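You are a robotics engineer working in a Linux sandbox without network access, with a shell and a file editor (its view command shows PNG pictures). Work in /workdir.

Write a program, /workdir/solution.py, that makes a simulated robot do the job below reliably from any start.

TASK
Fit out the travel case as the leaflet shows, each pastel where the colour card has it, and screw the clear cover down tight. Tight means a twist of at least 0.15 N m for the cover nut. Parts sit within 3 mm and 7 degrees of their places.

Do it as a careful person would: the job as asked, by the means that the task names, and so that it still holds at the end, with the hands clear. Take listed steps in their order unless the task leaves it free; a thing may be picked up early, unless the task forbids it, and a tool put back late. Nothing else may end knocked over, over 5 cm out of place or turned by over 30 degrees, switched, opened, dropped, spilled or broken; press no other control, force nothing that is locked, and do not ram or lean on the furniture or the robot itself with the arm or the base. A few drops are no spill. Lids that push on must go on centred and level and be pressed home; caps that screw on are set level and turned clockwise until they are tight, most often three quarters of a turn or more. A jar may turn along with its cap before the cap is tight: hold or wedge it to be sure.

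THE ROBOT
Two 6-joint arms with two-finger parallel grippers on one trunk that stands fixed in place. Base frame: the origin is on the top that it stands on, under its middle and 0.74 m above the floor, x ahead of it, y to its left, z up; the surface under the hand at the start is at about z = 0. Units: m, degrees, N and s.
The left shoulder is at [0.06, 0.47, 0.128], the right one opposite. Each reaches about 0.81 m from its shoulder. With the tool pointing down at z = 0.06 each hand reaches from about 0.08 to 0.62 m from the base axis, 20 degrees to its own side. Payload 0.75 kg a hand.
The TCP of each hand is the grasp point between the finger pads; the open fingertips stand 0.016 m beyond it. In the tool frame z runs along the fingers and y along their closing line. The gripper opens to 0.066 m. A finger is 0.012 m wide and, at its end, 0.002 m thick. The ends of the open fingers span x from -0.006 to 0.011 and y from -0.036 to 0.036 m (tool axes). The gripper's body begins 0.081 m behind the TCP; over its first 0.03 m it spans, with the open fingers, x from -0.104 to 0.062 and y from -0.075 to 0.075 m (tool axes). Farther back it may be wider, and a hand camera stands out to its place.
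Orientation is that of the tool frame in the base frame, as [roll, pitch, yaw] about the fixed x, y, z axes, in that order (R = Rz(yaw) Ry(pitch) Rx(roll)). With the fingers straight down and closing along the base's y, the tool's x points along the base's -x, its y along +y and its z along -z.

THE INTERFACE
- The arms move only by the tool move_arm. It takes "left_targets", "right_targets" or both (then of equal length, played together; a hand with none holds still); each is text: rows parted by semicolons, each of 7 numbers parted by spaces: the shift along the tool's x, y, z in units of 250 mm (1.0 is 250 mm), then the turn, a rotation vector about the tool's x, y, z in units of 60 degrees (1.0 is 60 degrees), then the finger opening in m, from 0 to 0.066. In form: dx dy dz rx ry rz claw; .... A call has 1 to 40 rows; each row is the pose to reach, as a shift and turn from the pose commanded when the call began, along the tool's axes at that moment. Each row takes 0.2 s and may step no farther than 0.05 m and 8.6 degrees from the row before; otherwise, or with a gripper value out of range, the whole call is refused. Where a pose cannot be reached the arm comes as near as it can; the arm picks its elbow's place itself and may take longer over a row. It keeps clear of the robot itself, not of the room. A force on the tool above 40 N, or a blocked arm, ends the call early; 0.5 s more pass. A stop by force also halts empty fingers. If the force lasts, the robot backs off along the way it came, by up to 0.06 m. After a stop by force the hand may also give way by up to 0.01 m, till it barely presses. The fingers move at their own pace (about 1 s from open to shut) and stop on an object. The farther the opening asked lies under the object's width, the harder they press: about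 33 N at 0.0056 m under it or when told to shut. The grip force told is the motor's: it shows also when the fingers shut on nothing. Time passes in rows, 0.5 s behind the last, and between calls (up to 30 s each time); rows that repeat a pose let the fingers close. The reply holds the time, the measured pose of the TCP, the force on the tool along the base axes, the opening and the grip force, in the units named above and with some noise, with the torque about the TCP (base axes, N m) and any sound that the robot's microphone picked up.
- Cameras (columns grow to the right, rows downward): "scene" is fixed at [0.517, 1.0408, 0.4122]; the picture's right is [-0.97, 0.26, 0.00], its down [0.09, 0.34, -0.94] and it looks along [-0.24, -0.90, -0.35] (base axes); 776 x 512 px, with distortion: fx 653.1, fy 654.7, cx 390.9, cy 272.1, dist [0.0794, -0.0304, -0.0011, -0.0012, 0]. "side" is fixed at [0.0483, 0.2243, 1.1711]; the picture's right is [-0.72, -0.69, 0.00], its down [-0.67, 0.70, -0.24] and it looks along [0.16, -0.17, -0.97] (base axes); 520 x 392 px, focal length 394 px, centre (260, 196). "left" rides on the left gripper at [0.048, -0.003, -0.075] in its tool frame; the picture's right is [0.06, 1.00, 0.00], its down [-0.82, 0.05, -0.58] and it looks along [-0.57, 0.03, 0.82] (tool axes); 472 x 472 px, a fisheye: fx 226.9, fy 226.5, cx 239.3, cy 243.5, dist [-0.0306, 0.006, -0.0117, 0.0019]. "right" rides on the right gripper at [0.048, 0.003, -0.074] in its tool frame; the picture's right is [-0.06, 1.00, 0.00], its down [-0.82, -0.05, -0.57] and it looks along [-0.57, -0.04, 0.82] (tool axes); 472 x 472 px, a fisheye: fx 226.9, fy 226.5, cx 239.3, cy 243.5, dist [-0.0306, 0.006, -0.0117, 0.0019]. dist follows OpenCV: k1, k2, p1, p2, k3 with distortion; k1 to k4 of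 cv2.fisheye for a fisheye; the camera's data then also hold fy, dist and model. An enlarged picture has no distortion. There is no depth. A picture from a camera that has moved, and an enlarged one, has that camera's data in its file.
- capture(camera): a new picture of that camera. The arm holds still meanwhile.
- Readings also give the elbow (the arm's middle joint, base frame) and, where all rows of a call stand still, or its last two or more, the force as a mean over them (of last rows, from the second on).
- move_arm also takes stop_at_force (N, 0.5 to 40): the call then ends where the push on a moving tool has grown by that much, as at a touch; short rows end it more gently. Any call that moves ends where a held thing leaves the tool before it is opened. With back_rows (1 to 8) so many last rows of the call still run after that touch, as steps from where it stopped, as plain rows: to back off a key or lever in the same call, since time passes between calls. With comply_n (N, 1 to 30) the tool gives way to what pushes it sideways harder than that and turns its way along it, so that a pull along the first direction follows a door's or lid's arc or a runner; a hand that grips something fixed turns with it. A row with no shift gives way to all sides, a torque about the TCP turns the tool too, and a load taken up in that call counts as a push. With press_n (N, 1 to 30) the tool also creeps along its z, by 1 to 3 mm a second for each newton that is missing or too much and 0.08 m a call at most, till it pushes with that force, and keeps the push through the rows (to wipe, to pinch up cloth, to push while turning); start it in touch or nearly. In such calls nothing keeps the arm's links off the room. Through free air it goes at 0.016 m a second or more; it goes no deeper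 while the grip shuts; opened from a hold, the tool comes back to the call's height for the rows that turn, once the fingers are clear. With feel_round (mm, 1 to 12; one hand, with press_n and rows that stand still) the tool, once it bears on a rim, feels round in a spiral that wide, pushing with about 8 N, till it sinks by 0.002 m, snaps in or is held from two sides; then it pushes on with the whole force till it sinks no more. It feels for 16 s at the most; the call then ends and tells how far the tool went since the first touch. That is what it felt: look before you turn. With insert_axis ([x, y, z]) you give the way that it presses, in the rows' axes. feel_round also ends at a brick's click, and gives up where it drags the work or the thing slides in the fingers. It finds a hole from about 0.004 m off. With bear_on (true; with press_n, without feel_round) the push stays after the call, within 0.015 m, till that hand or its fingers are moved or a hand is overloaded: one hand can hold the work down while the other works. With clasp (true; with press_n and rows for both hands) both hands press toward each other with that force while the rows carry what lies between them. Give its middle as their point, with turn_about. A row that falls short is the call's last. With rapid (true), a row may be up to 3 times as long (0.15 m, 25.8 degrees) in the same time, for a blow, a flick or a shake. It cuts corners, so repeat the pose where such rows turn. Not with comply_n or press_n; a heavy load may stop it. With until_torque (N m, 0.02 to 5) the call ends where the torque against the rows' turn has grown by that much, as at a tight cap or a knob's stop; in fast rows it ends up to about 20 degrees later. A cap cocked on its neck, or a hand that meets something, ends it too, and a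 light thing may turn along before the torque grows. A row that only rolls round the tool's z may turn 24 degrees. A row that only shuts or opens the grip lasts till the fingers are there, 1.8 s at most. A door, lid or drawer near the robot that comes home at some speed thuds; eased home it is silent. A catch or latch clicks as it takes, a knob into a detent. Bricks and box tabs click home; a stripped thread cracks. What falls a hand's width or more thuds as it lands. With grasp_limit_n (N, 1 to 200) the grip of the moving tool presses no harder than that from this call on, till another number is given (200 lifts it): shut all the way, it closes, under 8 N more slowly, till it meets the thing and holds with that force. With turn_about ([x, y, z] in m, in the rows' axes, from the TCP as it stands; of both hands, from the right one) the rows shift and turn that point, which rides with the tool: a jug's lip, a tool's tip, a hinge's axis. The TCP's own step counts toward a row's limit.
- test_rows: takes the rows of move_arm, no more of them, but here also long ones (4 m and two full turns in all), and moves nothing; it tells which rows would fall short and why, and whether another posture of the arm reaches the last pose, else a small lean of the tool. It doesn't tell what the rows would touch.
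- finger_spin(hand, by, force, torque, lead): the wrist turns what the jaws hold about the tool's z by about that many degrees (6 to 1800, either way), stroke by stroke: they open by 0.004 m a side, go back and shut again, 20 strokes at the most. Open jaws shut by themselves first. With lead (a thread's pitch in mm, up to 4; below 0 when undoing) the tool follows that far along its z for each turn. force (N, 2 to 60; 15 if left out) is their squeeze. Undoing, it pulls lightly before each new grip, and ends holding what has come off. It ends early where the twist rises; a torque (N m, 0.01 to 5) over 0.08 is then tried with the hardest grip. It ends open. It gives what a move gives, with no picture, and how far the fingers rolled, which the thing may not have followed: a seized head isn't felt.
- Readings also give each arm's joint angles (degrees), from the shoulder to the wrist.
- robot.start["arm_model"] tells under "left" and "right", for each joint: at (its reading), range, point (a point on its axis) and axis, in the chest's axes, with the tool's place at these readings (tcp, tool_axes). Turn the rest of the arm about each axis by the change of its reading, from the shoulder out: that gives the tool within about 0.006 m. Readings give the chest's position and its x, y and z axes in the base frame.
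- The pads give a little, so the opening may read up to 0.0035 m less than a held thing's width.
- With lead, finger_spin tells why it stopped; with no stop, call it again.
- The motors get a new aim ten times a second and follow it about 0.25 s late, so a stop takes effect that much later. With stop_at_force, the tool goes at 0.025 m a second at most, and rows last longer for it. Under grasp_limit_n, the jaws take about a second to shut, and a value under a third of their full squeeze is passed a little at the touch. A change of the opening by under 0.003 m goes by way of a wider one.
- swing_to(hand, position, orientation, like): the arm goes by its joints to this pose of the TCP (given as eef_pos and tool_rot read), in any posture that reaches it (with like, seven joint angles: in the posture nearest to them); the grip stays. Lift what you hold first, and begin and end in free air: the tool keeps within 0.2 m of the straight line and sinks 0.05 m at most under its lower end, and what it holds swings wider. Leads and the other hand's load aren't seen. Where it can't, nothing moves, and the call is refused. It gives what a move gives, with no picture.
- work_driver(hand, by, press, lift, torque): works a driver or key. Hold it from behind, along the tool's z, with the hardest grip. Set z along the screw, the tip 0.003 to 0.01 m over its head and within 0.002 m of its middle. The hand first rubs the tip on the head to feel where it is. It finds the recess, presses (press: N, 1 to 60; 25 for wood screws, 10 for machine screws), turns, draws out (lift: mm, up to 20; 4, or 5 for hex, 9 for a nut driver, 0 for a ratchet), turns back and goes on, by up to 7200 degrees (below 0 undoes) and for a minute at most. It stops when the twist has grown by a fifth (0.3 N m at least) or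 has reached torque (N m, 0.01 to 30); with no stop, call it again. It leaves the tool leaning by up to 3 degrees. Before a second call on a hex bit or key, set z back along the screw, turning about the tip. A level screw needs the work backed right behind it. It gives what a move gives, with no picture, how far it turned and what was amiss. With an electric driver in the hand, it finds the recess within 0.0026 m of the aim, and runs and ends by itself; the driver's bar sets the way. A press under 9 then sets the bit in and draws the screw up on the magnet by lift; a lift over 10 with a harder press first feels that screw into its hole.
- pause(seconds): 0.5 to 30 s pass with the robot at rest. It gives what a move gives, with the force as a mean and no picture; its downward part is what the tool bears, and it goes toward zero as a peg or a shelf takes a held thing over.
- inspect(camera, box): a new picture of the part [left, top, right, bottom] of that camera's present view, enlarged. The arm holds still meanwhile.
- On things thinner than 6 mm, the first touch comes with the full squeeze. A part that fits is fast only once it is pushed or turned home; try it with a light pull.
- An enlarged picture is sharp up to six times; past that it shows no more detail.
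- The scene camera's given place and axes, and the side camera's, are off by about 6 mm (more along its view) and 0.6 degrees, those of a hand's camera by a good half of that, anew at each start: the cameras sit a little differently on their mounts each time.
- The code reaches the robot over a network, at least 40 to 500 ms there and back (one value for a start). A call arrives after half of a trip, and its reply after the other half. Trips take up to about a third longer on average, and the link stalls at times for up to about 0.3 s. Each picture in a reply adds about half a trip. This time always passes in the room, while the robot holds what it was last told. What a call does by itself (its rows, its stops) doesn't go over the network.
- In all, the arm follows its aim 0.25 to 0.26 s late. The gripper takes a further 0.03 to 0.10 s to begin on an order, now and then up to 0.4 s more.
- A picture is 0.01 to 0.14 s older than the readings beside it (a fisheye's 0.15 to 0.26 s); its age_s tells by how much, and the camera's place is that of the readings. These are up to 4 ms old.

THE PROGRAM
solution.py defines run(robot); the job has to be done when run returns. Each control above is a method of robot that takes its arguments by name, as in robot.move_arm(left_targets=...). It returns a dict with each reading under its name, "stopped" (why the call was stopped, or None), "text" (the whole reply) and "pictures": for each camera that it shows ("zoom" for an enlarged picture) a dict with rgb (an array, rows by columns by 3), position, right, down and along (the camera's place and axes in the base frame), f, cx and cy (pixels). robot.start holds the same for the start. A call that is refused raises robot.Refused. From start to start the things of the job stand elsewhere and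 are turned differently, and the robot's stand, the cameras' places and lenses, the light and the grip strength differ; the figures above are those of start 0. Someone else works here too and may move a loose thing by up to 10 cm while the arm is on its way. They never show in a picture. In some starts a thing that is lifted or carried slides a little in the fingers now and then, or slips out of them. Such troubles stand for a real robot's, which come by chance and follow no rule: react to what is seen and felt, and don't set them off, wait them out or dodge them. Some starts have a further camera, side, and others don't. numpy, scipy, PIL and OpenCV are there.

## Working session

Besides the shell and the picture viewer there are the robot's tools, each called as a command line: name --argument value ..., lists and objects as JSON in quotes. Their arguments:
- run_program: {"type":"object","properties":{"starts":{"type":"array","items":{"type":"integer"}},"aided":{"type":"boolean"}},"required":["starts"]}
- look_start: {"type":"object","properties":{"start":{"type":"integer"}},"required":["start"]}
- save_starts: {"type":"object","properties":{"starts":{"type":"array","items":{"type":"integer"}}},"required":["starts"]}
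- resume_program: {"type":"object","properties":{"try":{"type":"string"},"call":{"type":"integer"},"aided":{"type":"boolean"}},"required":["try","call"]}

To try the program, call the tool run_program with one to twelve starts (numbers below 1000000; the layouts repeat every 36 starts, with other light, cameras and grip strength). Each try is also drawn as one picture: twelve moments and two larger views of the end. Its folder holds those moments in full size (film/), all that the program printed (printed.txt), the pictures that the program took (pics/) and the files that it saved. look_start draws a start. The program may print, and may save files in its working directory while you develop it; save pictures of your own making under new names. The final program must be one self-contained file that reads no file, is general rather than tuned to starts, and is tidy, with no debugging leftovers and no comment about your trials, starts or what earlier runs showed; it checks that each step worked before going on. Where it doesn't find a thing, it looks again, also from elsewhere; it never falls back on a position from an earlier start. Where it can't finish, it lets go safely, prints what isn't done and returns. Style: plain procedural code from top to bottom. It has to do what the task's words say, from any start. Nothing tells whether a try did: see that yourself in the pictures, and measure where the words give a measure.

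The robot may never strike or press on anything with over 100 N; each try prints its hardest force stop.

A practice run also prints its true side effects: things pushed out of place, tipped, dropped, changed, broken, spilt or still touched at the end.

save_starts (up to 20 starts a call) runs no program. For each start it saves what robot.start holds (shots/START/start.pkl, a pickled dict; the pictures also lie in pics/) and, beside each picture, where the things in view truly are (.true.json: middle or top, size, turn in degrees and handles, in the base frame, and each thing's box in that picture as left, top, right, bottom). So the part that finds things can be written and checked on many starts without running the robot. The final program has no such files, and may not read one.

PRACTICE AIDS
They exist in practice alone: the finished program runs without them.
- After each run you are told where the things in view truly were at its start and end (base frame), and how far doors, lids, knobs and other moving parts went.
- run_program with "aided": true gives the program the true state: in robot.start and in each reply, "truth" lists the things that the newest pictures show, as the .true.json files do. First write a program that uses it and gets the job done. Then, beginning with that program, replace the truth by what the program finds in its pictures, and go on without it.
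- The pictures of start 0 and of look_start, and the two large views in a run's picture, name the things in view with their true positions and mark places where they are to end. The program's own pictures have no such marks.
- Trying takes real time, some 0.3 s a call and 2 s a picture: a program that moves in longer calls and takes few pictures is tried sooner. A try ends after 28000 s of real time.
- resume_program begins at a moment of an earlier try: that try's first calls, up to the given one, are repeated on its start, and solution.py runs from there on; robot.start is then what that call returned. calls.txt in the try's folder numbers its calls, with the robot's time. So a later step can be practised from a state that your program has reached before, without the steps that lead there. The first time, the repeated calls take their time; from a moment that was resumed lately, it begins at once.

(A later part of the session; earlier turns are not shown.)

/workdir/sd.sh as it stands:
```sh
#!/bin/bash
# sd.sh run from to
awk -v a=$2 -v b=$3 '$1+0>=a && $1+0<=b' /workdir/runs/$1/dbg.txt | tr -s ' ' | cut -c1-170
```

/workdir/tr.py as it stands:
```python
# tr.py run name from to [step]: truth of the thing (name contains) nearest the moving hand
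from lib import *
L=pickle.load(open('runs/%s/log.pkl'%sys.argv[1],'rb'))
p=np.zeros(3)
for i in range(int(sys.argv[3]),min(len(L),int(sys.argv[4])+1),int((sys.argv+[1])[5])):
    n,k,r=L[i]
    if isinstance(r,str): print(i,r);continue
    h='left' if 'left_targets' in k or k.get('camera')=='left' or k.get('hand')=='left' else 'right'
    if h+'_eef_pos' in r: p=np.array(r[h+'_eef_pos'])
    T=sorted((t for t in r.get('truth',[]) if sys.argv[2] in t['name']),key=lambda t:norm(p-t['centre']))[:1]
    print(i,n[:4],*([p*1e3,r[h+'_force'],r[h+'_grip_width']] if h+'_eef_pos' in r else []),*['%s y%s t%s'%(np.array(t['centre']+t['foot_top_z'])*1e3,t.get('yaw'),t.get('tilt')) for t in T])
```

```bash
cd /workdir; ./sd.sh 026_start23 755 860 | grep -v "follow\|fit#[0-9]* case" | cut -c1-120 | awk '!/lower/ || ($1>766 && $1<777)' | head -36; python3 tr.py 026_start23 xxx 776 783 | tr -s ' '; grep -c "left the tool" runs/026_*/dbg.txt | tr '\n' ' '
```

```text
761 TWISTS 22.7 [0.08, 0.11, 0.06] [0.02 0.04 0.04 0.06 0.07 0.1 0.09 0.12 0.18 0.21 0.25 0.2 0.14 0.16 0.13 0.05]
764 travel left gap 26 0 11
766 travel left gap 23 0 6
768 fit#147 seated nut[0.82, 0.84] 159 0.84 [ 0.62 0.91 1.55 -0.5 -0.61 -0. ]
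768 fit#148 seated nut[0.82, 0.84] 159 0.84 [ 0.62 0.91 1.55 -0.5 -0.61 -0. ]
768 SEAT nut 0.84 [ 0.62 0.91 1.55 -0.5 -0.61 -0. ]
769 lower [ 1.71 -1.36 -21.21] 0.11 -0.31 11.2
770 lower [ -1.38 -0.81 -17.74] 0.3 0.04 7.7
771 lower [ -0.99 1.84 -14.13] -0.22 1.63 4.1
772 lower [ -0.3 0.72 -10.61] -0.13 1.86 0.6
773 lower [-0.75 0.04 -5.21] -0.14 2.28 -4.8
774 lower [ 0.02 0.23 -3.01] -0.15 2.38 -7.0
775 lower [ 0.21 0.02 -1.02] -0.15 2.06 -9.0
776 lower [0. 0.02 0.28] -0.16 2.06 -10.3
778 STOPPED stopped in row 15 (left hand): the held thing left the tool; the commanded pose is now the measured one
778 stroke [386.14 254.99 52.98] 53 0.0 -0.05 0.2
780 STOPPED stopped in row 7 (left hand): the force on the tool passed its limit at 54 N (the readings are from after th
783 travel left gap 28 0 2
785 travel left gap 23 0 6
787 fit#151 seated nut[0.77, 0.77] 159 0.77 [ 0.27 -0.99 1.92 -0.1 -0.35 -0.03]
787 fit#152 seated nut[0.77, 0.77] 159 0.77 [ 0.27 -0.99 1.92 -0.1 -0.35 -0.03]
787 SEAT nut 0.77 [ 0.27 -0.99 1.92 -0.1 -0.35 -0.03]
797 STOPPED stopped in row 3 (left hand): the torque grew by the amount asked; the commanded pose is now the measured on
797 stroke [377.86 240.33 54.79] 53 0.0229 -0.1 0.3
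815 TWISTS 22.9 [0.02, 0.04, 0.03] [0.21 0.26 0.29 0.33 0.25 0.24 0.18 0.22 0.26 0.24 0.41]
818 travel left gap 25 0 14
820 travel left gap 23 0 6
822 fit#155 seated nut[0.76, 0.76] 159 0.76 [ 1.37 -0.33 0.08 -0.56 -0.3 0.01]
822 fit#156 seated nut[0.76, 0.76] 159 0.76 [ 1.37 -0.33 0.08 -0.56 -0.3 0.01]
822 SEAT nut 0.76 [ 1.37 -0.33 0.08 -0.56 -0.3 0.01]
822 PLAN nut 2 inf 0.5
822 travel left gap 32 0 10
824 fit#157 nut 79 0.87 [ 0.31 0.83 -0.26 -0.03 -0.01 -1.01]
824 evidence 1.17 [0.58 0.45 0.14]
832 width 0.0226
833 travel left gap 46 0 11
776 move [383.5 232.7 52.7] [0.5, -0.5, 2.4] 0.0337
777 move [382.9 233.4 51.5] [1.6, -1.1, 4.6] 0.0229
778 move [393. 246.1 51.5] [-0.7, 1.0, 0.2] 0.0
779 move [393. 246. 51.5] [-1.9, 2.3, 0.4] 0.037
780 move [374.5 258. 50.5] [-0.8, 0.2, -0.2] 0.0355
781 move [374.6 258.4 50.6] [-2.9, 0.4, -0.2] 0.0366
782 move [376. 258.6 83.3] [-0.2, 0.5, -3.3] 0.0366
783 swin [374.9 259. 92. ] [0.0, 0.1, -4.0] 0.0366
runs/026_start11/dbg.txt:0 runs/026_start19/dbg.txt:0 runs/026_start20/dbg.txt:0 runs/026_start21/dbg.txt:0 runs/026_start22/dbg.txt:1 runs/026_start23/dbg.txt:1 runs/026_start25/dbg.txt:0 runs/026_start29/dbg.txt:0 runs/026_start30/dbg.txt:1 runs/026_start33/dbg.txt:0 runs/026_start35/dbg.txt:0 runs/026_start9/dbg.txt:0 
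```

```bash
cd /workdir && ls && wc -l src/*.py
```

```text
CL.pkl
CO.pkl
DV.pkl
FI.pkl
PV.pkl
SV.pkl
TR.pkl
TV.pkl
TW.pkl
V3.pkl
W.pkl
WW.pkl
build.sh
dev.py
devlib.py
e1.py
ed.py
exp.py
exp2.py
exphead.py
fing.py
keys.py
kin.py
lib.py
lw.py
mont.py
mounts.pkl
old
pics
plot.py
runs
sd.sh
sf.py
shots
solution.py
src
start0
sum.sh
t1.py
t10.py
t11.py
t12.py
t13.py
t14.py
t15.py
t16.py
t17.py
t18.py
t19.py
t2.py
t20.py
t21.py
t22.py
t3.py
t4.py
t5.py
t6.py
t7.py
t8.py
tr.py
v
vis0.py
   28 src/00_head.py
   61 src/10_geometry.py
   51 src/20_arm.py
  171 src/30_motion.py
  140 src/40_vision.py
  116 src/50_shapes.py
   93 src/55_calibration.py
  241 src/60_find.py
  162 src/70_plan.py
   73 src/75_survey.py
  222 src/80_handle.py
  106 src/90_job.py
 1464 total
```

```bash
cd /workdir && cat src/80_handle.py
```

```text
# ---------------------------------------------------------------- measuring a part from close by

def look_at(world, arm, thing):
    """Find the thing's pose anew from above it."""
    view = look(arm)
    seen = recognise(world, [view], thing["kind"], thing["pose"], spread([4, 4, 0.7], [0.3, 0.3, 3 if thing["kind"] == "divider" else 8]))
    if seen["evidence"] < 0.68:
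        world["vacant"].append(thing["pose"])
        raise Trouble(f"the {thing['kind']} is not where it was")
    if thing["kind"] == "cover":
        seen["pose"] = flat(*seen["pose"][:3, 3], yaw_of(thing["pose"]))
    thing.update(seen)


def zoom_in(view, kind, pose):
    size = SIZE[MARK[kind]]
    return look_closely(view, apply(pose, size * [0, 0, 0.7]), 0.5 * size[0] + 10 * MM)


def case_as_seen(world, view, kind, pose):
    """The case's pose in a view in which a part at this pose hides some of it."""
    seen = sight_case(world, masked(view, [points_on(MARK[kind], pose)]), world["case"], spread(2, 0.5), (4,))
    return world["case"] if seen is None else seen


def side_view(world, arm, case, pose):
    """What the other hand sees of the divider that this one holds at the pose. The case's edges place its camera."""
    other = other_arm(world, arm)
    other["opening"] = OPEN
    post = within_reach(other, down(pose[0, 3], pose[1, 3] + 0.28 * other["side"], 0.15, -90 * DEG * other["side"], 15 * DEG))
    follow(other, way_through(other, [tool_of(other), post]))
    view = look_closely(look(other), np.r_[case[0, 3], pose[1, 3], CASE_TOP], 0.085)
    view = masked(view, [apply(tool_of(arm), body) for body in hand_bodies(arm["width"])])
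    fit = fit_pose([masked(view, [points_on("divider", pose)])], case_shape(world), case, spread(2, 0.3), (14, 4))
    dbg_fit("sidecase", [view], case_shape(world), fit, case)  #D
    return [{**view, "camera": case @ inv(fit["pose"]) @ view["camera"]}] if fit["share"] > 0.4 else []


def fit_load(arm, view, more=()):
    """Find how the thing lies in the fingers, between which it can slide and swivel."""
    thing = arm["load"]
    kind, expected = thing["kind"], view["tool"] @ thing["gripped"]
    closing = abs(thing["gripped"][1, :3])
    if kind == "pastel":
        views, searches, doubt = [view], (15, 5), spread(2.5 - 2.2 * closing, 0.4 + 1.6 * closing)
    else:
        views, searches = [zoom_in(view, kind, expected), *more], (48, 14, 5)
        doubt = spread([4, 0.1, 3], [0.05, 5, 0.3]) if kind == "divider" else spread(2.5 - 2 * closing, 1.5 + 3 * closing)
    fit = fit_pose(views, SHAPE[kind], expected, doubt, searches)
    for view in views: dbg_fit("held " + kind, [view], SHAPE[kind], fit, expected)  #D
    if fit["share"] > 0.4:
        thing["held"] = inv(tool_of(arm)) @ fit["pose"]


def resting_poses(kind):
    """How a thing may come to rest at its seat: home, or with an end or a side or all of it on the rim."""
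    rows = {"pastel": [(4, 0, 3.4, 0, 8), (7, 0, 3.4, 0, 8), (10, 0, 3.4, 0, 8), (0, 3, 3.5, 26, 0), (0, 6, 6, 0, 0)],
            "divider": [(0, 0, 6, 0, 5), (2, 0, 11.5, 0, 10.5), (0, 2, 23, 0, 0)],
            "cover": [(0, 0, 8.5, 0, 3.5), (2, 0, 17, 0, 0)], "nut": [(0, 0, z, 0, 0) for z in (3, 6, 14)]}[kind]
    middle = shift(z=SIZE[kind][2] / 2)
    return [np.eye(4)] + [middle @ twist(spread([side * x, side * y, z], [side * roll, -side * pitch, 0])) @ inv(middle)
                          for x, y, z, roll, pitch in rows for side in (1, -1)]


def look_at_seat(world, arm, thing, seat):
    """Find the pose of a thing that was set on its seat, from above and then aslant across its length, which tells
    heights. Gives its shift and its turn from the seat."""
    kind, goal = thing["kind"], world["case"] @ seat
    views = [look(arm)]
    arm["opening"], yaw = OPEN, -90 * DEG * arm["side"] * (kind == "divider")
    travel(world, arm, within_reach(arm, flat(*goal[:2, 3], 0, yaw) @ down(-0.03, 0, TRAVEL_HEIGHT, 0, 20 * DEG)))
    views.append(look(arm))
    views = [{**view, "camera": world["case"] @ inv(case_as_seen(world, view, kind, goal)) @ view["camera"]} for view in views]
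    boxes = np.concatenate([CASE_BOXES, *world["fitted"].values()])
    fits = [fit_pose(views, lambda eye: unhidden(SHAPE[kind](eye), boxes, eye, seat @ rest), goal @ rest, spread(1, 1.2), (4,))
            for rest in resting_poses(kind)]
    fit = max(fits, key=lambda fit: fit["share"])
    for view in views: dbg_fit("seated " + kind + str([round(float(f["share"]), 2) for f in (fits[0], max(fits[1:], key=lambda f: f["share"]))]), [view], SHAPE[kind], fit, goal)  #D
    if fit["share"] < 0.45:
        raise Trouble(f"the {kind} is not at its place")
    thing["pose"] = fit["pose"]
    dbg("SEAT", kind, round(fit["share"], 2), untwist(inv(goal) @ fit["pose"]) * U)  #D
    return np.split(untwist(inv(goal) @ fit["pose"]), 2)


# ---------------------------------------------------------------- taking up and setting down

SQUEEZE = {"divider": 200, "pastel": 14, "cover": 200, "nut": 20}
ENTRY = {"divider": 23 * MM, "pastel": 6 * MM, "cover": 17 * MM, "nut": 14 * MM}
PLAY = {"divider": 0.6 * MM, "pastel": 1.2 * MM, "cover": 1.2 * MM, "nut": 0.8 * MM}
HOME = {"divider": 8 * MM, "pastel": 4 * MM, "cover": 5 * MM, "nut": 9.5 * MM}
HOVER = {"divider": 36 * MM, "pastel": 25 * MM, "cover": 31 * MM, "nut": 28 * MM}


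def take_off_list(things, thing):
    things[:] = [other for other in things if other is not thing]


def reach_around(arm, thing, grip):
    arm["opening"] = grip["opening"]
    glide(arm, shift(z=22 * MM) @ thing["pose"] @ grip["approach"])
    if lower(arm, inv(grip["approach"]), thing["pose"], 10 * MM, 4 * MM) > 3 * MM:
        raise Trouble(f"the fingers don't get around the {thing['kind']}")


def take_up(world, arm, thing, grip):
    kind, held = thing["kind"], inv(grip["tool"])
    reach_around(arm, thing, grip)
    set_fingers(arm, 0, SQUEEZE[kind])
    dbg("width", arm["width"])  #D
    if not -4 * MM < arm["width"] - grip["width"] < 2 * MM or arm["width"] < 2 * MM:
        set_fingers(arm, min(max(grip["opening"], arm["width"] + 6 * MM), OPEN))
        raise Trouble(f"the fingers missed the {kind}")
    take_off_list(world["loose"], thing)
    arm["load"] = thing
    held[[0, 2], 3] = (inv(tool_of(arm)) @ thing["pose"])[[0, 2], 3]
    thing.update(gripped=held, held=held, grip=grip)
    if in_case(world, thing["pose"]):
        lift_out(arm, ENTRY[kind])
    elif kind == "cover":
        draw_clear(world, arm)


def let_go(world, arm):
    thing, arm["load"] = arm["load"], None
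    thing["pose"] = tool_of(arm) @ thing["held"]
    world["loose"].append(thing)
    set_fingers(arm, thing["grip"]["opening"])
    rise(arm)


def lay_down(world, arm, spot):
    """Lay what the hand holds on the table."""
    thing = arm["load"]
    travel(world, arm, shift(z=18 * MM) @ spot @ inv(thing["held"]))
    if thing["kind"] != "divider":
        fit_load(arm, look(arm))
    lower(arm, thing["held"], spot, 2 * MM, 3 * MM)
    let_go(world, arm)
    thing["pose"] = level(thing["pose"], spot[2, 3])


def insert(world, arm, seat):
    """Line up what the hand holds with its seat, a pose in the case's frame, and lower it home."""
    thing = arm["load"]
    kind, goal = thing["kind"], world["case"] @ seat
    for _ in range(3 if kind == "pastel" else 6):
        travel(world, arm, shift(z=HOVER[kind]) @ goal @ inv(thing["held"]))
        view, pose = look(arm), tool_of(arm) @ thing["held"]
        case = case_as_seen(world, view, kind, pose)
        fit_load(arm, view, side_view(world, arm, case, pose) if kind == "divider" else [])
        goal = case @ seat
        off = untwist(inv(goal) @ tool_of(arm) @ thing["held"])
        dbg("line up", off * U)  #D
        if norm(off[3:5]) > 3 * DEG:
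            continue
        left = lower(arm, thing["held"], goal, ENTRY[kind], PLAY[kind], SIZE[kind][0])
        dbg("LEFT", kind, round(left / MM, 1))  #D
        if left < HOME[kind] and (kind != "nut" or left > 2 * MM):
            return
        lift_out(arm, ENTRY[kind] - left)
    raise Trouble(f"the {kind} does not go home")


# ---------------------------------------------------------------- screwing

PITCH, STROKE_END, TIGHT = 1 * MM, 155 * DEG, 0.15
AROUND_NUT = SIZE["nut"][0] + 14 * MM


def run_down(arm, lowest):
    """Turn the nut between the fingers by one stroke and go back for the next. Tells whether it has become snug."""
    set_fingers(arm, 0, SQUEEZE["nut"])
    stroke, snug = STROKE_END - joints(arm, arm["reading"])[5], False
    height = max(tool_of(arm)[2, 3] - PITCH, lowest)
    try:
        roll(arm, stroke, 8.4, PITCH * stroke / (2 * np.pi), until_torque=0.1)
    except Trouble:
        snug = True
    centre = np.r_[tool_of(arm)[:2, 3], height]
    dbg("stroke", tool_of(arm)[:3, 3] / MM, round(lowest / MM), arm["width"], arm["twist"], arm["push"])  #D
    set_fingers(arm, AROUND_NUT)
    roll(arm, -STROKE_END - joints(arm, arm["reading"])[5], 22)
    send(arm, [shift(*0.6 * (centre - tool_of(arm)[:3, 3])) @ arm["command"]] * 3)
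    return snug


def tighten(arm):
    """Turn a snug nut on in small steps with the full grip, to twice the twist that is asked, as the readings are
    rough. Tells whether it bore enough, beyond the wrist's own friction, in several readings."""
    idle, twists = [], [0, 0, 0]
    for _ in range(3):
        roll(arm, 4 * DEG, 5)
        idle.append(arm["twist"])
    set_fingers(arm, 0)
    while len(twists) < 19 and sorted(twists)[-2] < 2 * TIGHT:
        roll(arm, 4 * DEG, 5)
        twists.append(arm["twist"] - np.mean(idle))
    dbg("TWISTS", LOG[-1][2][arm["name"] + "_grasp_force"], idle, np.array(twists[3:]))  #D
    set_fingers(arm, AROUND_NUT)
    return sorted(twists)[-3] > 1.3 * TIGHT


def screw_down(world, arm, seat):
    """Screw the nut that the hand has set on its stud down, till it lies on the cover and is tight."""
    nut, arm["load"] = arm["load"], None
    lowest = (world["case"] @ seat @ nut["grip"]["tool"])[2, 3]
    for strokes in (8, 2, 2, 2):
        try:
            tight = any((run_down(arm, lowest) or stroke > strokes) and tighten(arm) for stroke in range(strokes + 3))
        except Trouble:
            tight = False
            set_fingers(arm, AROUND_NUT)
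        travel(world, arm, raised(world["case"] @ seat @ nut["grip"]["tool"]))
        off, _ = look_at_seat(world, arm, nut, seat)
        if norm(off[:2]) > 3 * MM:
            raise Trouble("the nut is not on its stud")
        if tight and off[2] < 1.5 * MM:
            return
        nut["pose"] = flat(*nut["pose"][:3, 3], yaw_of(world["case"] @ seat))
        reach_around(arm, nut, nut["grip"])
    raise Stuck("the nut does not get tight")
```

```bash
cd /workdir && cat src/90_job.py src/00_head.py src/10_geometry.py
```

```text
# ---------------------------------------------------------------- the job

def list_places():
    """The places to fill, in the leaflet's order, with their poses in the case's frame."""
    places = [{"kind": "divider", "name": f"divider {k + 1}", "seat": flat(0, y, SLOT_FLOOR)} for k, y in enumerate(SLOT_Y)]
    places += [{"kind": "pastel", "name": f"pastel {k % 3 + 1} of bay {k // 3 + 1}", "seat": flat(x, y, POCKET_FLOOR, np.pi / 2), "field": k}
               for k, (y, x) in enumerate(itertools.product(BAY_Y, ROW_X))]
    places += [{"kind": "cover", "name": "the cover", "seat": flat(0, 0, CASE_TOP, np.pi / 2)}]
    return places + [{"kind": "nut", "name": f"nut {k + 1}", "seat": flat(0, y, CASE_TOP + SIZE["cover"][2])} for k, y in enumerate(STUD_Y)]


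def plan(world, thing, place):
    """The arm, the grip and the goal for the thing's next move, and whether that is its last."""
    room, kind = obstacles(world, thing), thing["kind"]
    goals = [world["case"] @ place["seat"] @ turn("z", yaw * DEG) for yaw in range(0, 360, 30 if kind == "nut" else 180)]
    firsts, lasts = holds(world, room, kind, thing["pose"]), holds(world, room, kind, goals[0])
    direct = direct_move(room, [hold for hold in firsts if hold[2]["fits"]], goals)
    by_table = move_by_table(room, firsts, [hold for hold in lasts if hold[2]["fits"]]) if direct[0] > 3 else [np.inf]
    dbg("PLAN", place["name"], round(direct[0], 1), round(by_table[0], 1))  #D
    if min(direct[0], by_table[0]) == np.inf:
        raise Trouble(f"no grip takes the {kind} to its place")
    return (*direct[1:], True) if direct[0] < by_table[0] + 2.5 else (*by_table[1:], False)


def check_seat(world, arm, thing, seat):
    """Tells whether the thing sits at its place. If it doesn't, it stays among the loose things."""
    off, tilt = look_at_seat(world, arm, thing, seat)
    return norm(off) < 2.6 * MM and norm(tilt) < 5.5 * DEG


def advance(world, place):
    """Move the part for this place once. Tells whether it is home now."""
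    for arm in world["arms"]:
        if arm["load"]:
            lay_down(world, arm, arm["load"]["pose"])
    if not world["stock taken"] or not choices(world, place):
        take_stock(world, look_around(world))
    if not choices(world, place):
        raise Trouble("it is nowhere in sight")
    thing = min(choices(world, place), key=lambda thing: apart(thing["pose"], world["case"] @ place["seat"]))
    arm, grip, goal, last = plan(world, thing, place)
    arm["opening"] = max(grip["opening"], 0.04)
    travel(world, arm, raised(thing["pose"] @ grip["approach"], 0.075))
    if not in_case(world, thing["pose"]):
        look_at(world, arm, thing)
    if all(other is not thing for other in choices(world, place)):
        return False
    take_up(world, arm, thing, grip)
    if not last:
        lay_down(world, arm, goal)
        return False
    seat = inv(world["case"]) @ goal
    insert(world, arm, seat)
    if thing["kind"] == "nut":
        screw_down(world, arm, seat)
    else:
        let_go(world, arm)
        if not check_seat(world, arm, thing, seat):
            dbg("TROUBLE not seated")  #D
            return False
    corners = points_on(MARK[thing["kind"]], place["seat"])
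    world["fitted"][place["name"]] = np.r_[np.c_[corners.min(0) - MM, corners.max(0) + MM].ravel(), 0][None]
    take_off_list(world["loose"], thing)
    return True


def fill(world, place):
    """Fill a place. After any trouble the table is looked over again."""
    reason = "it does not sit right"
    for _ in range(8):
        try:
            if advance(world, place):
                return
        except (Trouble, world["refused"]) as trouble:
            dbg("TROUBLE", trouble)  #D
            reason, world["stock taken"] = trouble, False
            for arm in world["arms"]:
                if arm["load"] and isinstance(trouble, Dropped):
                    dbg("DROPPED", (tool_of(arm) @ arm["load"]["held"])[:3, 3] / MM, arm["load"]["pose"][:3, 3] / MM, arm["width"])  #D
                    arm["load"] = None
                    KEEP.setdefault("drop", []).append(slim(look(arm)))  #D
    raise Stuck(reason)


def run(robot):
    world = {"arms": [new_arm(name, robot) for name in ("left", "right")], "to do": list_places(), "fitted": {}, "vacant": [],
             "refused": robot.Refused}
    for arm in world["arms"]:
        note(arm, robot.start)
        lose_step(arm)
    try:
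        for arm in world["arms"][::-1]:
            swing(arm, resting_pose(arm))
        take_stock(world, survey(world))
        while world["to do"]:
            fill(world, world["to do"][0])
            world["to do"].pop(0)
    except (Trouble, Stuck, robot.Refused) as trouble:
        print(f"Stopped: {trouble}. Not done: {', '.join(place['name'] for place in world['to do'])}.")
    for arm in world["arms"]:
        try:
            if arm["load"]:
                lay_down(world, arm, arm["load"]["pose"])
            park(arm)
        except (Trouble, robot.Refused) as trouble:
            print(f"The {arm['name']} hand could not get clear: {trouble}.")
"""Fit out the travel case: three dividers, twelve pastels, the clear cover and its two nuts.

The hand cameras find everything by fitting the edges of known shapes. Each arm is calibrated against the case, and
each part is lined up with its place in a picture that shows both. Lengths are in m, poses are 4 x 4 matrices.
"""
import itertools

import cv2
import numpy as np
from numpy.linalg import inv, norm
from scipy import ndimage
from scipy.optimize import least_squares, linear_sum_assignment, minimize
from scipy.spatial.transform import Rotation

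MM = 0.001
DEG = np.pi / 180


class Trouble(Exception):
    """A step did not work as planned."""


class Dropped(Trouble):
    """What a hand held is gone."""


class Stuck(Exception):
    """Trying again would not help."""
# ---------------------------------------------------------------- geometry

def shift(x=0.0, y=0.0, z=0.0):
    pose = np.eye(4)
    pose[:3, 3] = x, y, z
    return pose


def turn(axis, angle):
    """A turn about the x, y or z axis, in radians."""
    i, j = {"x": (1, 2), "y": (2, 0), "z": (0, 1)}[axis]
    pose = np.eye(4)
    pose[i, i] = pose[j, j] = np.cos(angle)
    pose[j, i] = np.sin(angle)
    pose[i, j] = -pose[j, i]
    return pose


def flat(x, y, z=0.0, yaw=0.0):
    return shift(x, y, z) @ turn("z", yaw)


def down(x, y, z, yaw=0.0, lean=0.0):
    """A tool pose with the fingers down. The camera looks toward yaw, and lean tips the fingers that way too."""
    return flat(x, y, z, yaw) @ turn("y", np.pi - lean)


def twist(six):
    pose = shift(*six[:3])
    pose[:3, :3] = cv2.Rodrigues(np.array(six[3:6], float))[0]
    return pose


def untwist(pose):
    return np.r_[pose[:3, 3], Rotation.from_matrix(pose[:3, :3]).as_rotvec()]


def apply(pose, points):
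    return np.asarray(points) @ pose[:3, :3].T + pose[:3, 3]


def yaw_of(pose):
    return np.arctan2(pose[1, 0], pose[0, 0])


def level(pose, z):
    return flat(pose[0, 3], pose[1, 3], z, yaw_of(pose))


def wrap(angle, period=2 * np.pi):
    return (angle + period / 2) % period - period / 2


def apart(a, b):
    """The level distance between two poses."""
    return norm(a[:2, 3] - b[:2, 3])


def spread(millimetres, degrees):
    """How uncertain a pose is along and about its three axes."""
    return np.r_[np.ones(3) * millimetres * MM, np.ones(3) * degrees * DEG]
```

```bash
cd /workdir && cat src/20_arm.py src/30_motion.py
```

```text
# ---------------------------------------------------------------- the arm as a model
# Joints, in radians: waist, shoulder (from upright), elbow, forearm roll, wrist pitch, tool roll.

UPPER_ARM, FOREARM, HAND = 0.3059, 0.3, 0.19975


def tool_pose(arm, q):
    return (shift(*arm["shoulder"]) @ turn("z", q[0]) @ turn("y", q[1]) @ shift(z=UPPER_ARM) @ turn("y", q[2])
            @ shift(z=FOREARM) @ turn("z", q[3]) @ turn("y", q[4]) @ turn("z", q[5]) @ shift(z=HAND))


def joints(arm, pose):
    x, y, z = pose[:3, 3] - HAND * pose[:3, 2] - arm["shoulder"]
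    elbow = np.arccos(np.clip((x * x + y * y + z * z - UPPER_ARM ** 2 - FOREARM ** 2) / (2 * UPPER_ARM * FOREARM), -1, 1))
    waist = np.arctan2(y, x)
    shoulder = np.arctan2(np.hypot(x, y), z) - np.arctan2(FOREARM * np.sin(elbow), UPPER_ARM + FOREARM * np.cos(elbow))
    wrist = turn("y", -shoulder - elbow) @ turn("z", -waist) @ pose
    return np.array([waist, shoulder, elbow, np.arctan2(wrist[1, 2], wrist[0, 2]),
                     np.arccos(np.clip(wrist[2, 2], -1, 1)), np.arctan2(wrist[2, 1], -wrist[2, 0])])


def loads(q):
    """The weight on each joint, as a share of that with the arm stretched out."""
    upper, fore, hand = np.sin([q[1], q[1] + q[2], q[1] + q[2] + q[4]])
    return np.array([0, 0.55 * upper + 0.38 * fore + 0.07 * hand, 0.85 * fore + 0.15 * hand, 0, hand, 0])


def true_pose(arm, reading):
    """Where the tool really is when the motors read this pose."""
    q = joints(arm, reading)
    errors = arm["errors"]
    return shift(*errors[12:15]) @ tool_pose(arm, q + errors[:6] + errors[6:12] * loads(q))


def reading_for(arm, pose):
    """What the motors read when the tool really is at this pose."""
    errors = arm["errors"]
    q = joints(arm, shift(*-errors[12:15]) @ pose) - errors[:6]
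    return tool_pose(arm, q - errors[6:12] * loads(q))


def camera_mount(arm):
    return twist(arm["errors"][15:]) @ arm["mount"]


def new_arm(name, robot=None):
    """Its errors are six joint offsets, six bends under load, the shift of its base and six of the camera's mount."""
    side = 1 if name == "left" else -1
    return {"name": name, "side": side, "shoulder": np.array([0.06, 0.47 * side, 0.128]), "errors": np.zeros(21),
            "mount": flat(48 * MM, -3 * MM * side, -74.7 * MM, (90 - 3.43 * side) * DEG) @ turn("x", -35.1 * DEG),
            "sightings": [], "slack": np.zeros(6), "robot": robot, "opening": OPEN, "load": None, "in step": False}
# ---------------------------------------------------------------- moving

OPEN = 0.066
SAG = np.array([0, 1.65, 0.65, 0, 0, 0]) * DEG
STICTION = np.array([0.27, 0.55, 0.38, 0.05, 0.07, 0.27]) * DEG
TRAVEL_HEIGHT = 0.088


def note(arm, reply):
    name = arm["name"]
    arm["reading"] = shift(*reply[name + "_eef_pos"])
    arm["reading"][:3, :3] = Rotation.from_euler("xyz", reply[name + "_tool_rot"], degrees=True).as_matrix()
    arm["width"] = reply[name + "_grip_width"]
    arm["push"] = reply.get(name + "_mean force", reply[name + "_force"])[2]
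    arm["twist"] = reply[name + "_torque"][2]
    return reply


def tool_of(arm):
    return true_pose(arm, arm["reading"])


def slack_after(arm, command):
    """How far each joint trails through its stiction, once this command has followed the present one."""
    return np.clip(arm["slack"] + joints(arm, command) - joints(arm, arm["command"]), -STICTION, STICTION)


def send(arm, commands, **options):
    """Play commanded poses, and raise Trouble where the robot stops early or falls short."""
    for first in range(0, len(commands), 40):
        part = commands[first:first + 40]
        rows = [[*untwist(inv(arm["command"]) @ pose) / spread(250, 60), arm["opening"]] for pose in part]
        targets = {arm["name"] + "_targets": ";".join(" ".join(f"{value:.6f}" for value in row) for row in rows)}
        reply = note(arm, arm["robot"].move_arm(**targets, **options))
        for pose in part:
            arm["slack"], arm["command"] = slack_after(arm, pose), pose
        failure = reply["stopped"] or "the arm can't reach there" * ("out of reach" in reply["text"])
        if failure:
            lose_step(arm)
        if arm["load"] and (arm["width"] < arm["load"]["grip"]["width"] / 2 or "left the tool" in failure):
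            raise Dropped(f"the {arm['load']['kind']} slipped out of the fingers")
        if failure:
            raise Trouble(failure)


def command_for(arm, q, slack):
    """The command that holds the joints at these readings."""
    return tool_pose(arm, q - SAG * loads(q) + slack)


def lose_step(arm):
    """Once the robot has moved by itself, its command is known only roughly till the next swing."""
    arm["slack"], arm["in step"] = np.zeros(6), False
    arm["command"] = command_for(arm, joints(arm, arm["reading"]), 0)


def swing(arm, pose):
    """Give the arm an absolute command, which the rows that follow build on."""
    command = command_for(arm, joints(arm, reading_for(arm, pose)), arm["slack"])
    angles = Rotation.from_matrix(command[:3, :3]).as_euler("xyz", degrees=True)
    reply = note(arm, arm["robot"].swing_to(hand=arm["name"], position=command[:3, 3].tolist(), orientation=angles.tolist()))
    arm["command"], arm["in step"] = command, not reply["stopped"]


def paced(path, step, degrees=7.0):
    """Poses along a path, a function on 0 to 1, that lie at most a step apart."""
    for count in itertools.count(1):
        poses = [path(k / count) for k in range(count + 1)]
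        moves = (untwist(inv(a) @ b) for a, b in zip(poses, poses[1:]))
        if all(norm(move[:3]) <= step and norm(move[3:]) <= degrees * DEG for move in moves):
            return poses[1:]


def straight(start, end, step, degrees=7.0):
    move = untwist(inv(start) @ end)
    return paced(lambda share: start @ twist(move * share), step, degrees)


def by_joints(arm, start, end, step):
    first, last = joints(arm, start), joints(arm, end)
    return paced(lambda share: tool_pose(arm, first + (last - first) * share), step)


def follow(arm, way):
    """Move the tool through these poses, with commands that allow for the sag and the stiction of each joint."""
    q, slack, commands = joints(arm, arm["reading"]), arm["slack"], [arm["command"]]
    unexplained = joints(arm, arm["command"]) - joints(arm, command_for(arm, q, slack))
    for pose in way:
        before, q = q, joints(arm, reading_for(arm, pose))
        slack = np.clip(slack + 8 * (q - before), -STICTION, STICTION)
        unexplained *= np.exp(-2 * norm(q - before))
        commands += straight(commands[-1], command_for(arm, q, slack + unexplained), 0.045, 8.3)
    send(arm, commands[1:] + commands[-1:] * 2)
    dbg("follow", len(way), (tool_of(arm) - way[-1])[:3, 3] / MM, untwist(inv(way[-1]) @ tool_of(arm))[3:] / DEG, unexplained / DEG)  #D


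def glide(arm, pose):
    follow(arm, straight(tool_of(arm), pose, 0.01))


def raised(pose, height=TRAVEL_HEIGHT):
    return shift(z=max(height - pose[2, 3], 0)) @ pose


def rise(arm):
    """Lift the tool straight up, and bring the arm in step there if that is needed."""
    if tool_of(arm)[2, 3] < TRAVEL_HEIGHT - 4 * MM:
        glide(arm, raised(tool_of(arm)))
    if not arm["in step"]:
        swing(arm, shift(z=10 * MM) @ tool_of(arm))


def nudge(arm, move, yaw=0.0):
    """Shift and turn the tool by a little, with a command that first takes up the stiction of each joint."""
    command = arm["command"]
    offset = joints(arm, arm["reading"]) - joints(arm, command) + arm["slack"]
    for _ in range(60):
        reached = tool_pose(arm, joints(arm, command) + offset - slack_after(arm, command))
        command = shift(*0.4 * (move - (reached - arm["reading"])[:3, 3])) @ command
        if yaw:
            command = command @ turn("z", -0.4 * (yaw - yaw_of(reached @ inv(arm["reading"]))))
    send(arm, straight(arm["command"], command, 4 * MM) + [command] * 2)


def set_fingers(arm, opening, squeeze=200):
    arm["opening"] = opening
    send(arm, [arm["command"]] * 4, grasp_limit_n=squeeze)


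def roll(arm, by, degrees, sink=0.0, **options):
    """Roll the wrist, so many degrees a row, while the tool sinks. Clockwise is positive."""
    commands = paced(lambda share: arm["command"] @ flat(0, 0, sink * share, by * share), 1, degrees)
    send(arm, commands + commands[-1:], **options)


def lift_out(arm, height):
    """Raise the tool in short steps that keep it plumb, so that what it holds does not bind."""
    goal = shift(z=1.5 * height) @ tool_of(arm)
    for _ in range(12):
        off = (goal - tool_of(arm))[:3, 3]
        if off[2] > 3 * MM:
            nudge(arm, np.r_[0.6 * off[:2], 4 * MM])


def lower(arm, held, goal, entry, play, length=0.0):
    """Lower what the tool holds (a pose in its frame) to the goal in short steps, steering all the way, till it is there
    or bears on something. For the last stretch, the entry, it has only so much play. Gives the height that is left."""
    free_push, wiggles = None, 0
    for _ in range(50):
        part = tool_of(arm) @ held
        off, yaw = (goal - part)[:3, 3], yaw_of(goal @ inv(part))
        above_entry = -off[2] - entry
        dbg("  lower", off / MM, round(yaw / DEG, 2), arm["push"], round(above_entry / MM, 1))  #D
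        if free_push is None or above_entry > 1.5 * MM:
            free_push = np.clip(arm["push"], 1.5, 6)
        if off[2] > -0.15 * play:
            break
        if arm["push"] > free_push + 2.5:
            if off[2] > -2 * MM or wiggles == 2 or arm["push"] > 14:
                break
            wiggles += 1
            nudge(arm, np.r_[off[:2], 0])
            continue
        drop = min(max(1.5 * MM, play, 0.4 * above_entry), 0.5 * MM - off[2])
        if -0.5 * MM < above_entry < 2.5 * MM and np.hypot(norm(off[:2]), yaw * length / 2) > 0.7 * play:
            drop = 0.5 * MM
        elif above_entry < -2 * MM:
            drop = min(4 * MM, max(1.2 * MM, -0.6 * off[2]))
        gain = 0.8 if norm(off[:2]) > 1.2 * MM else 0.55
        nudge(arm, np.r_[gain * off[:2], -drop], 0.7 * yaw if abs(yaw) > 0.25 * DEG and above_entry > 0 else 0)
    return -off[2]
```

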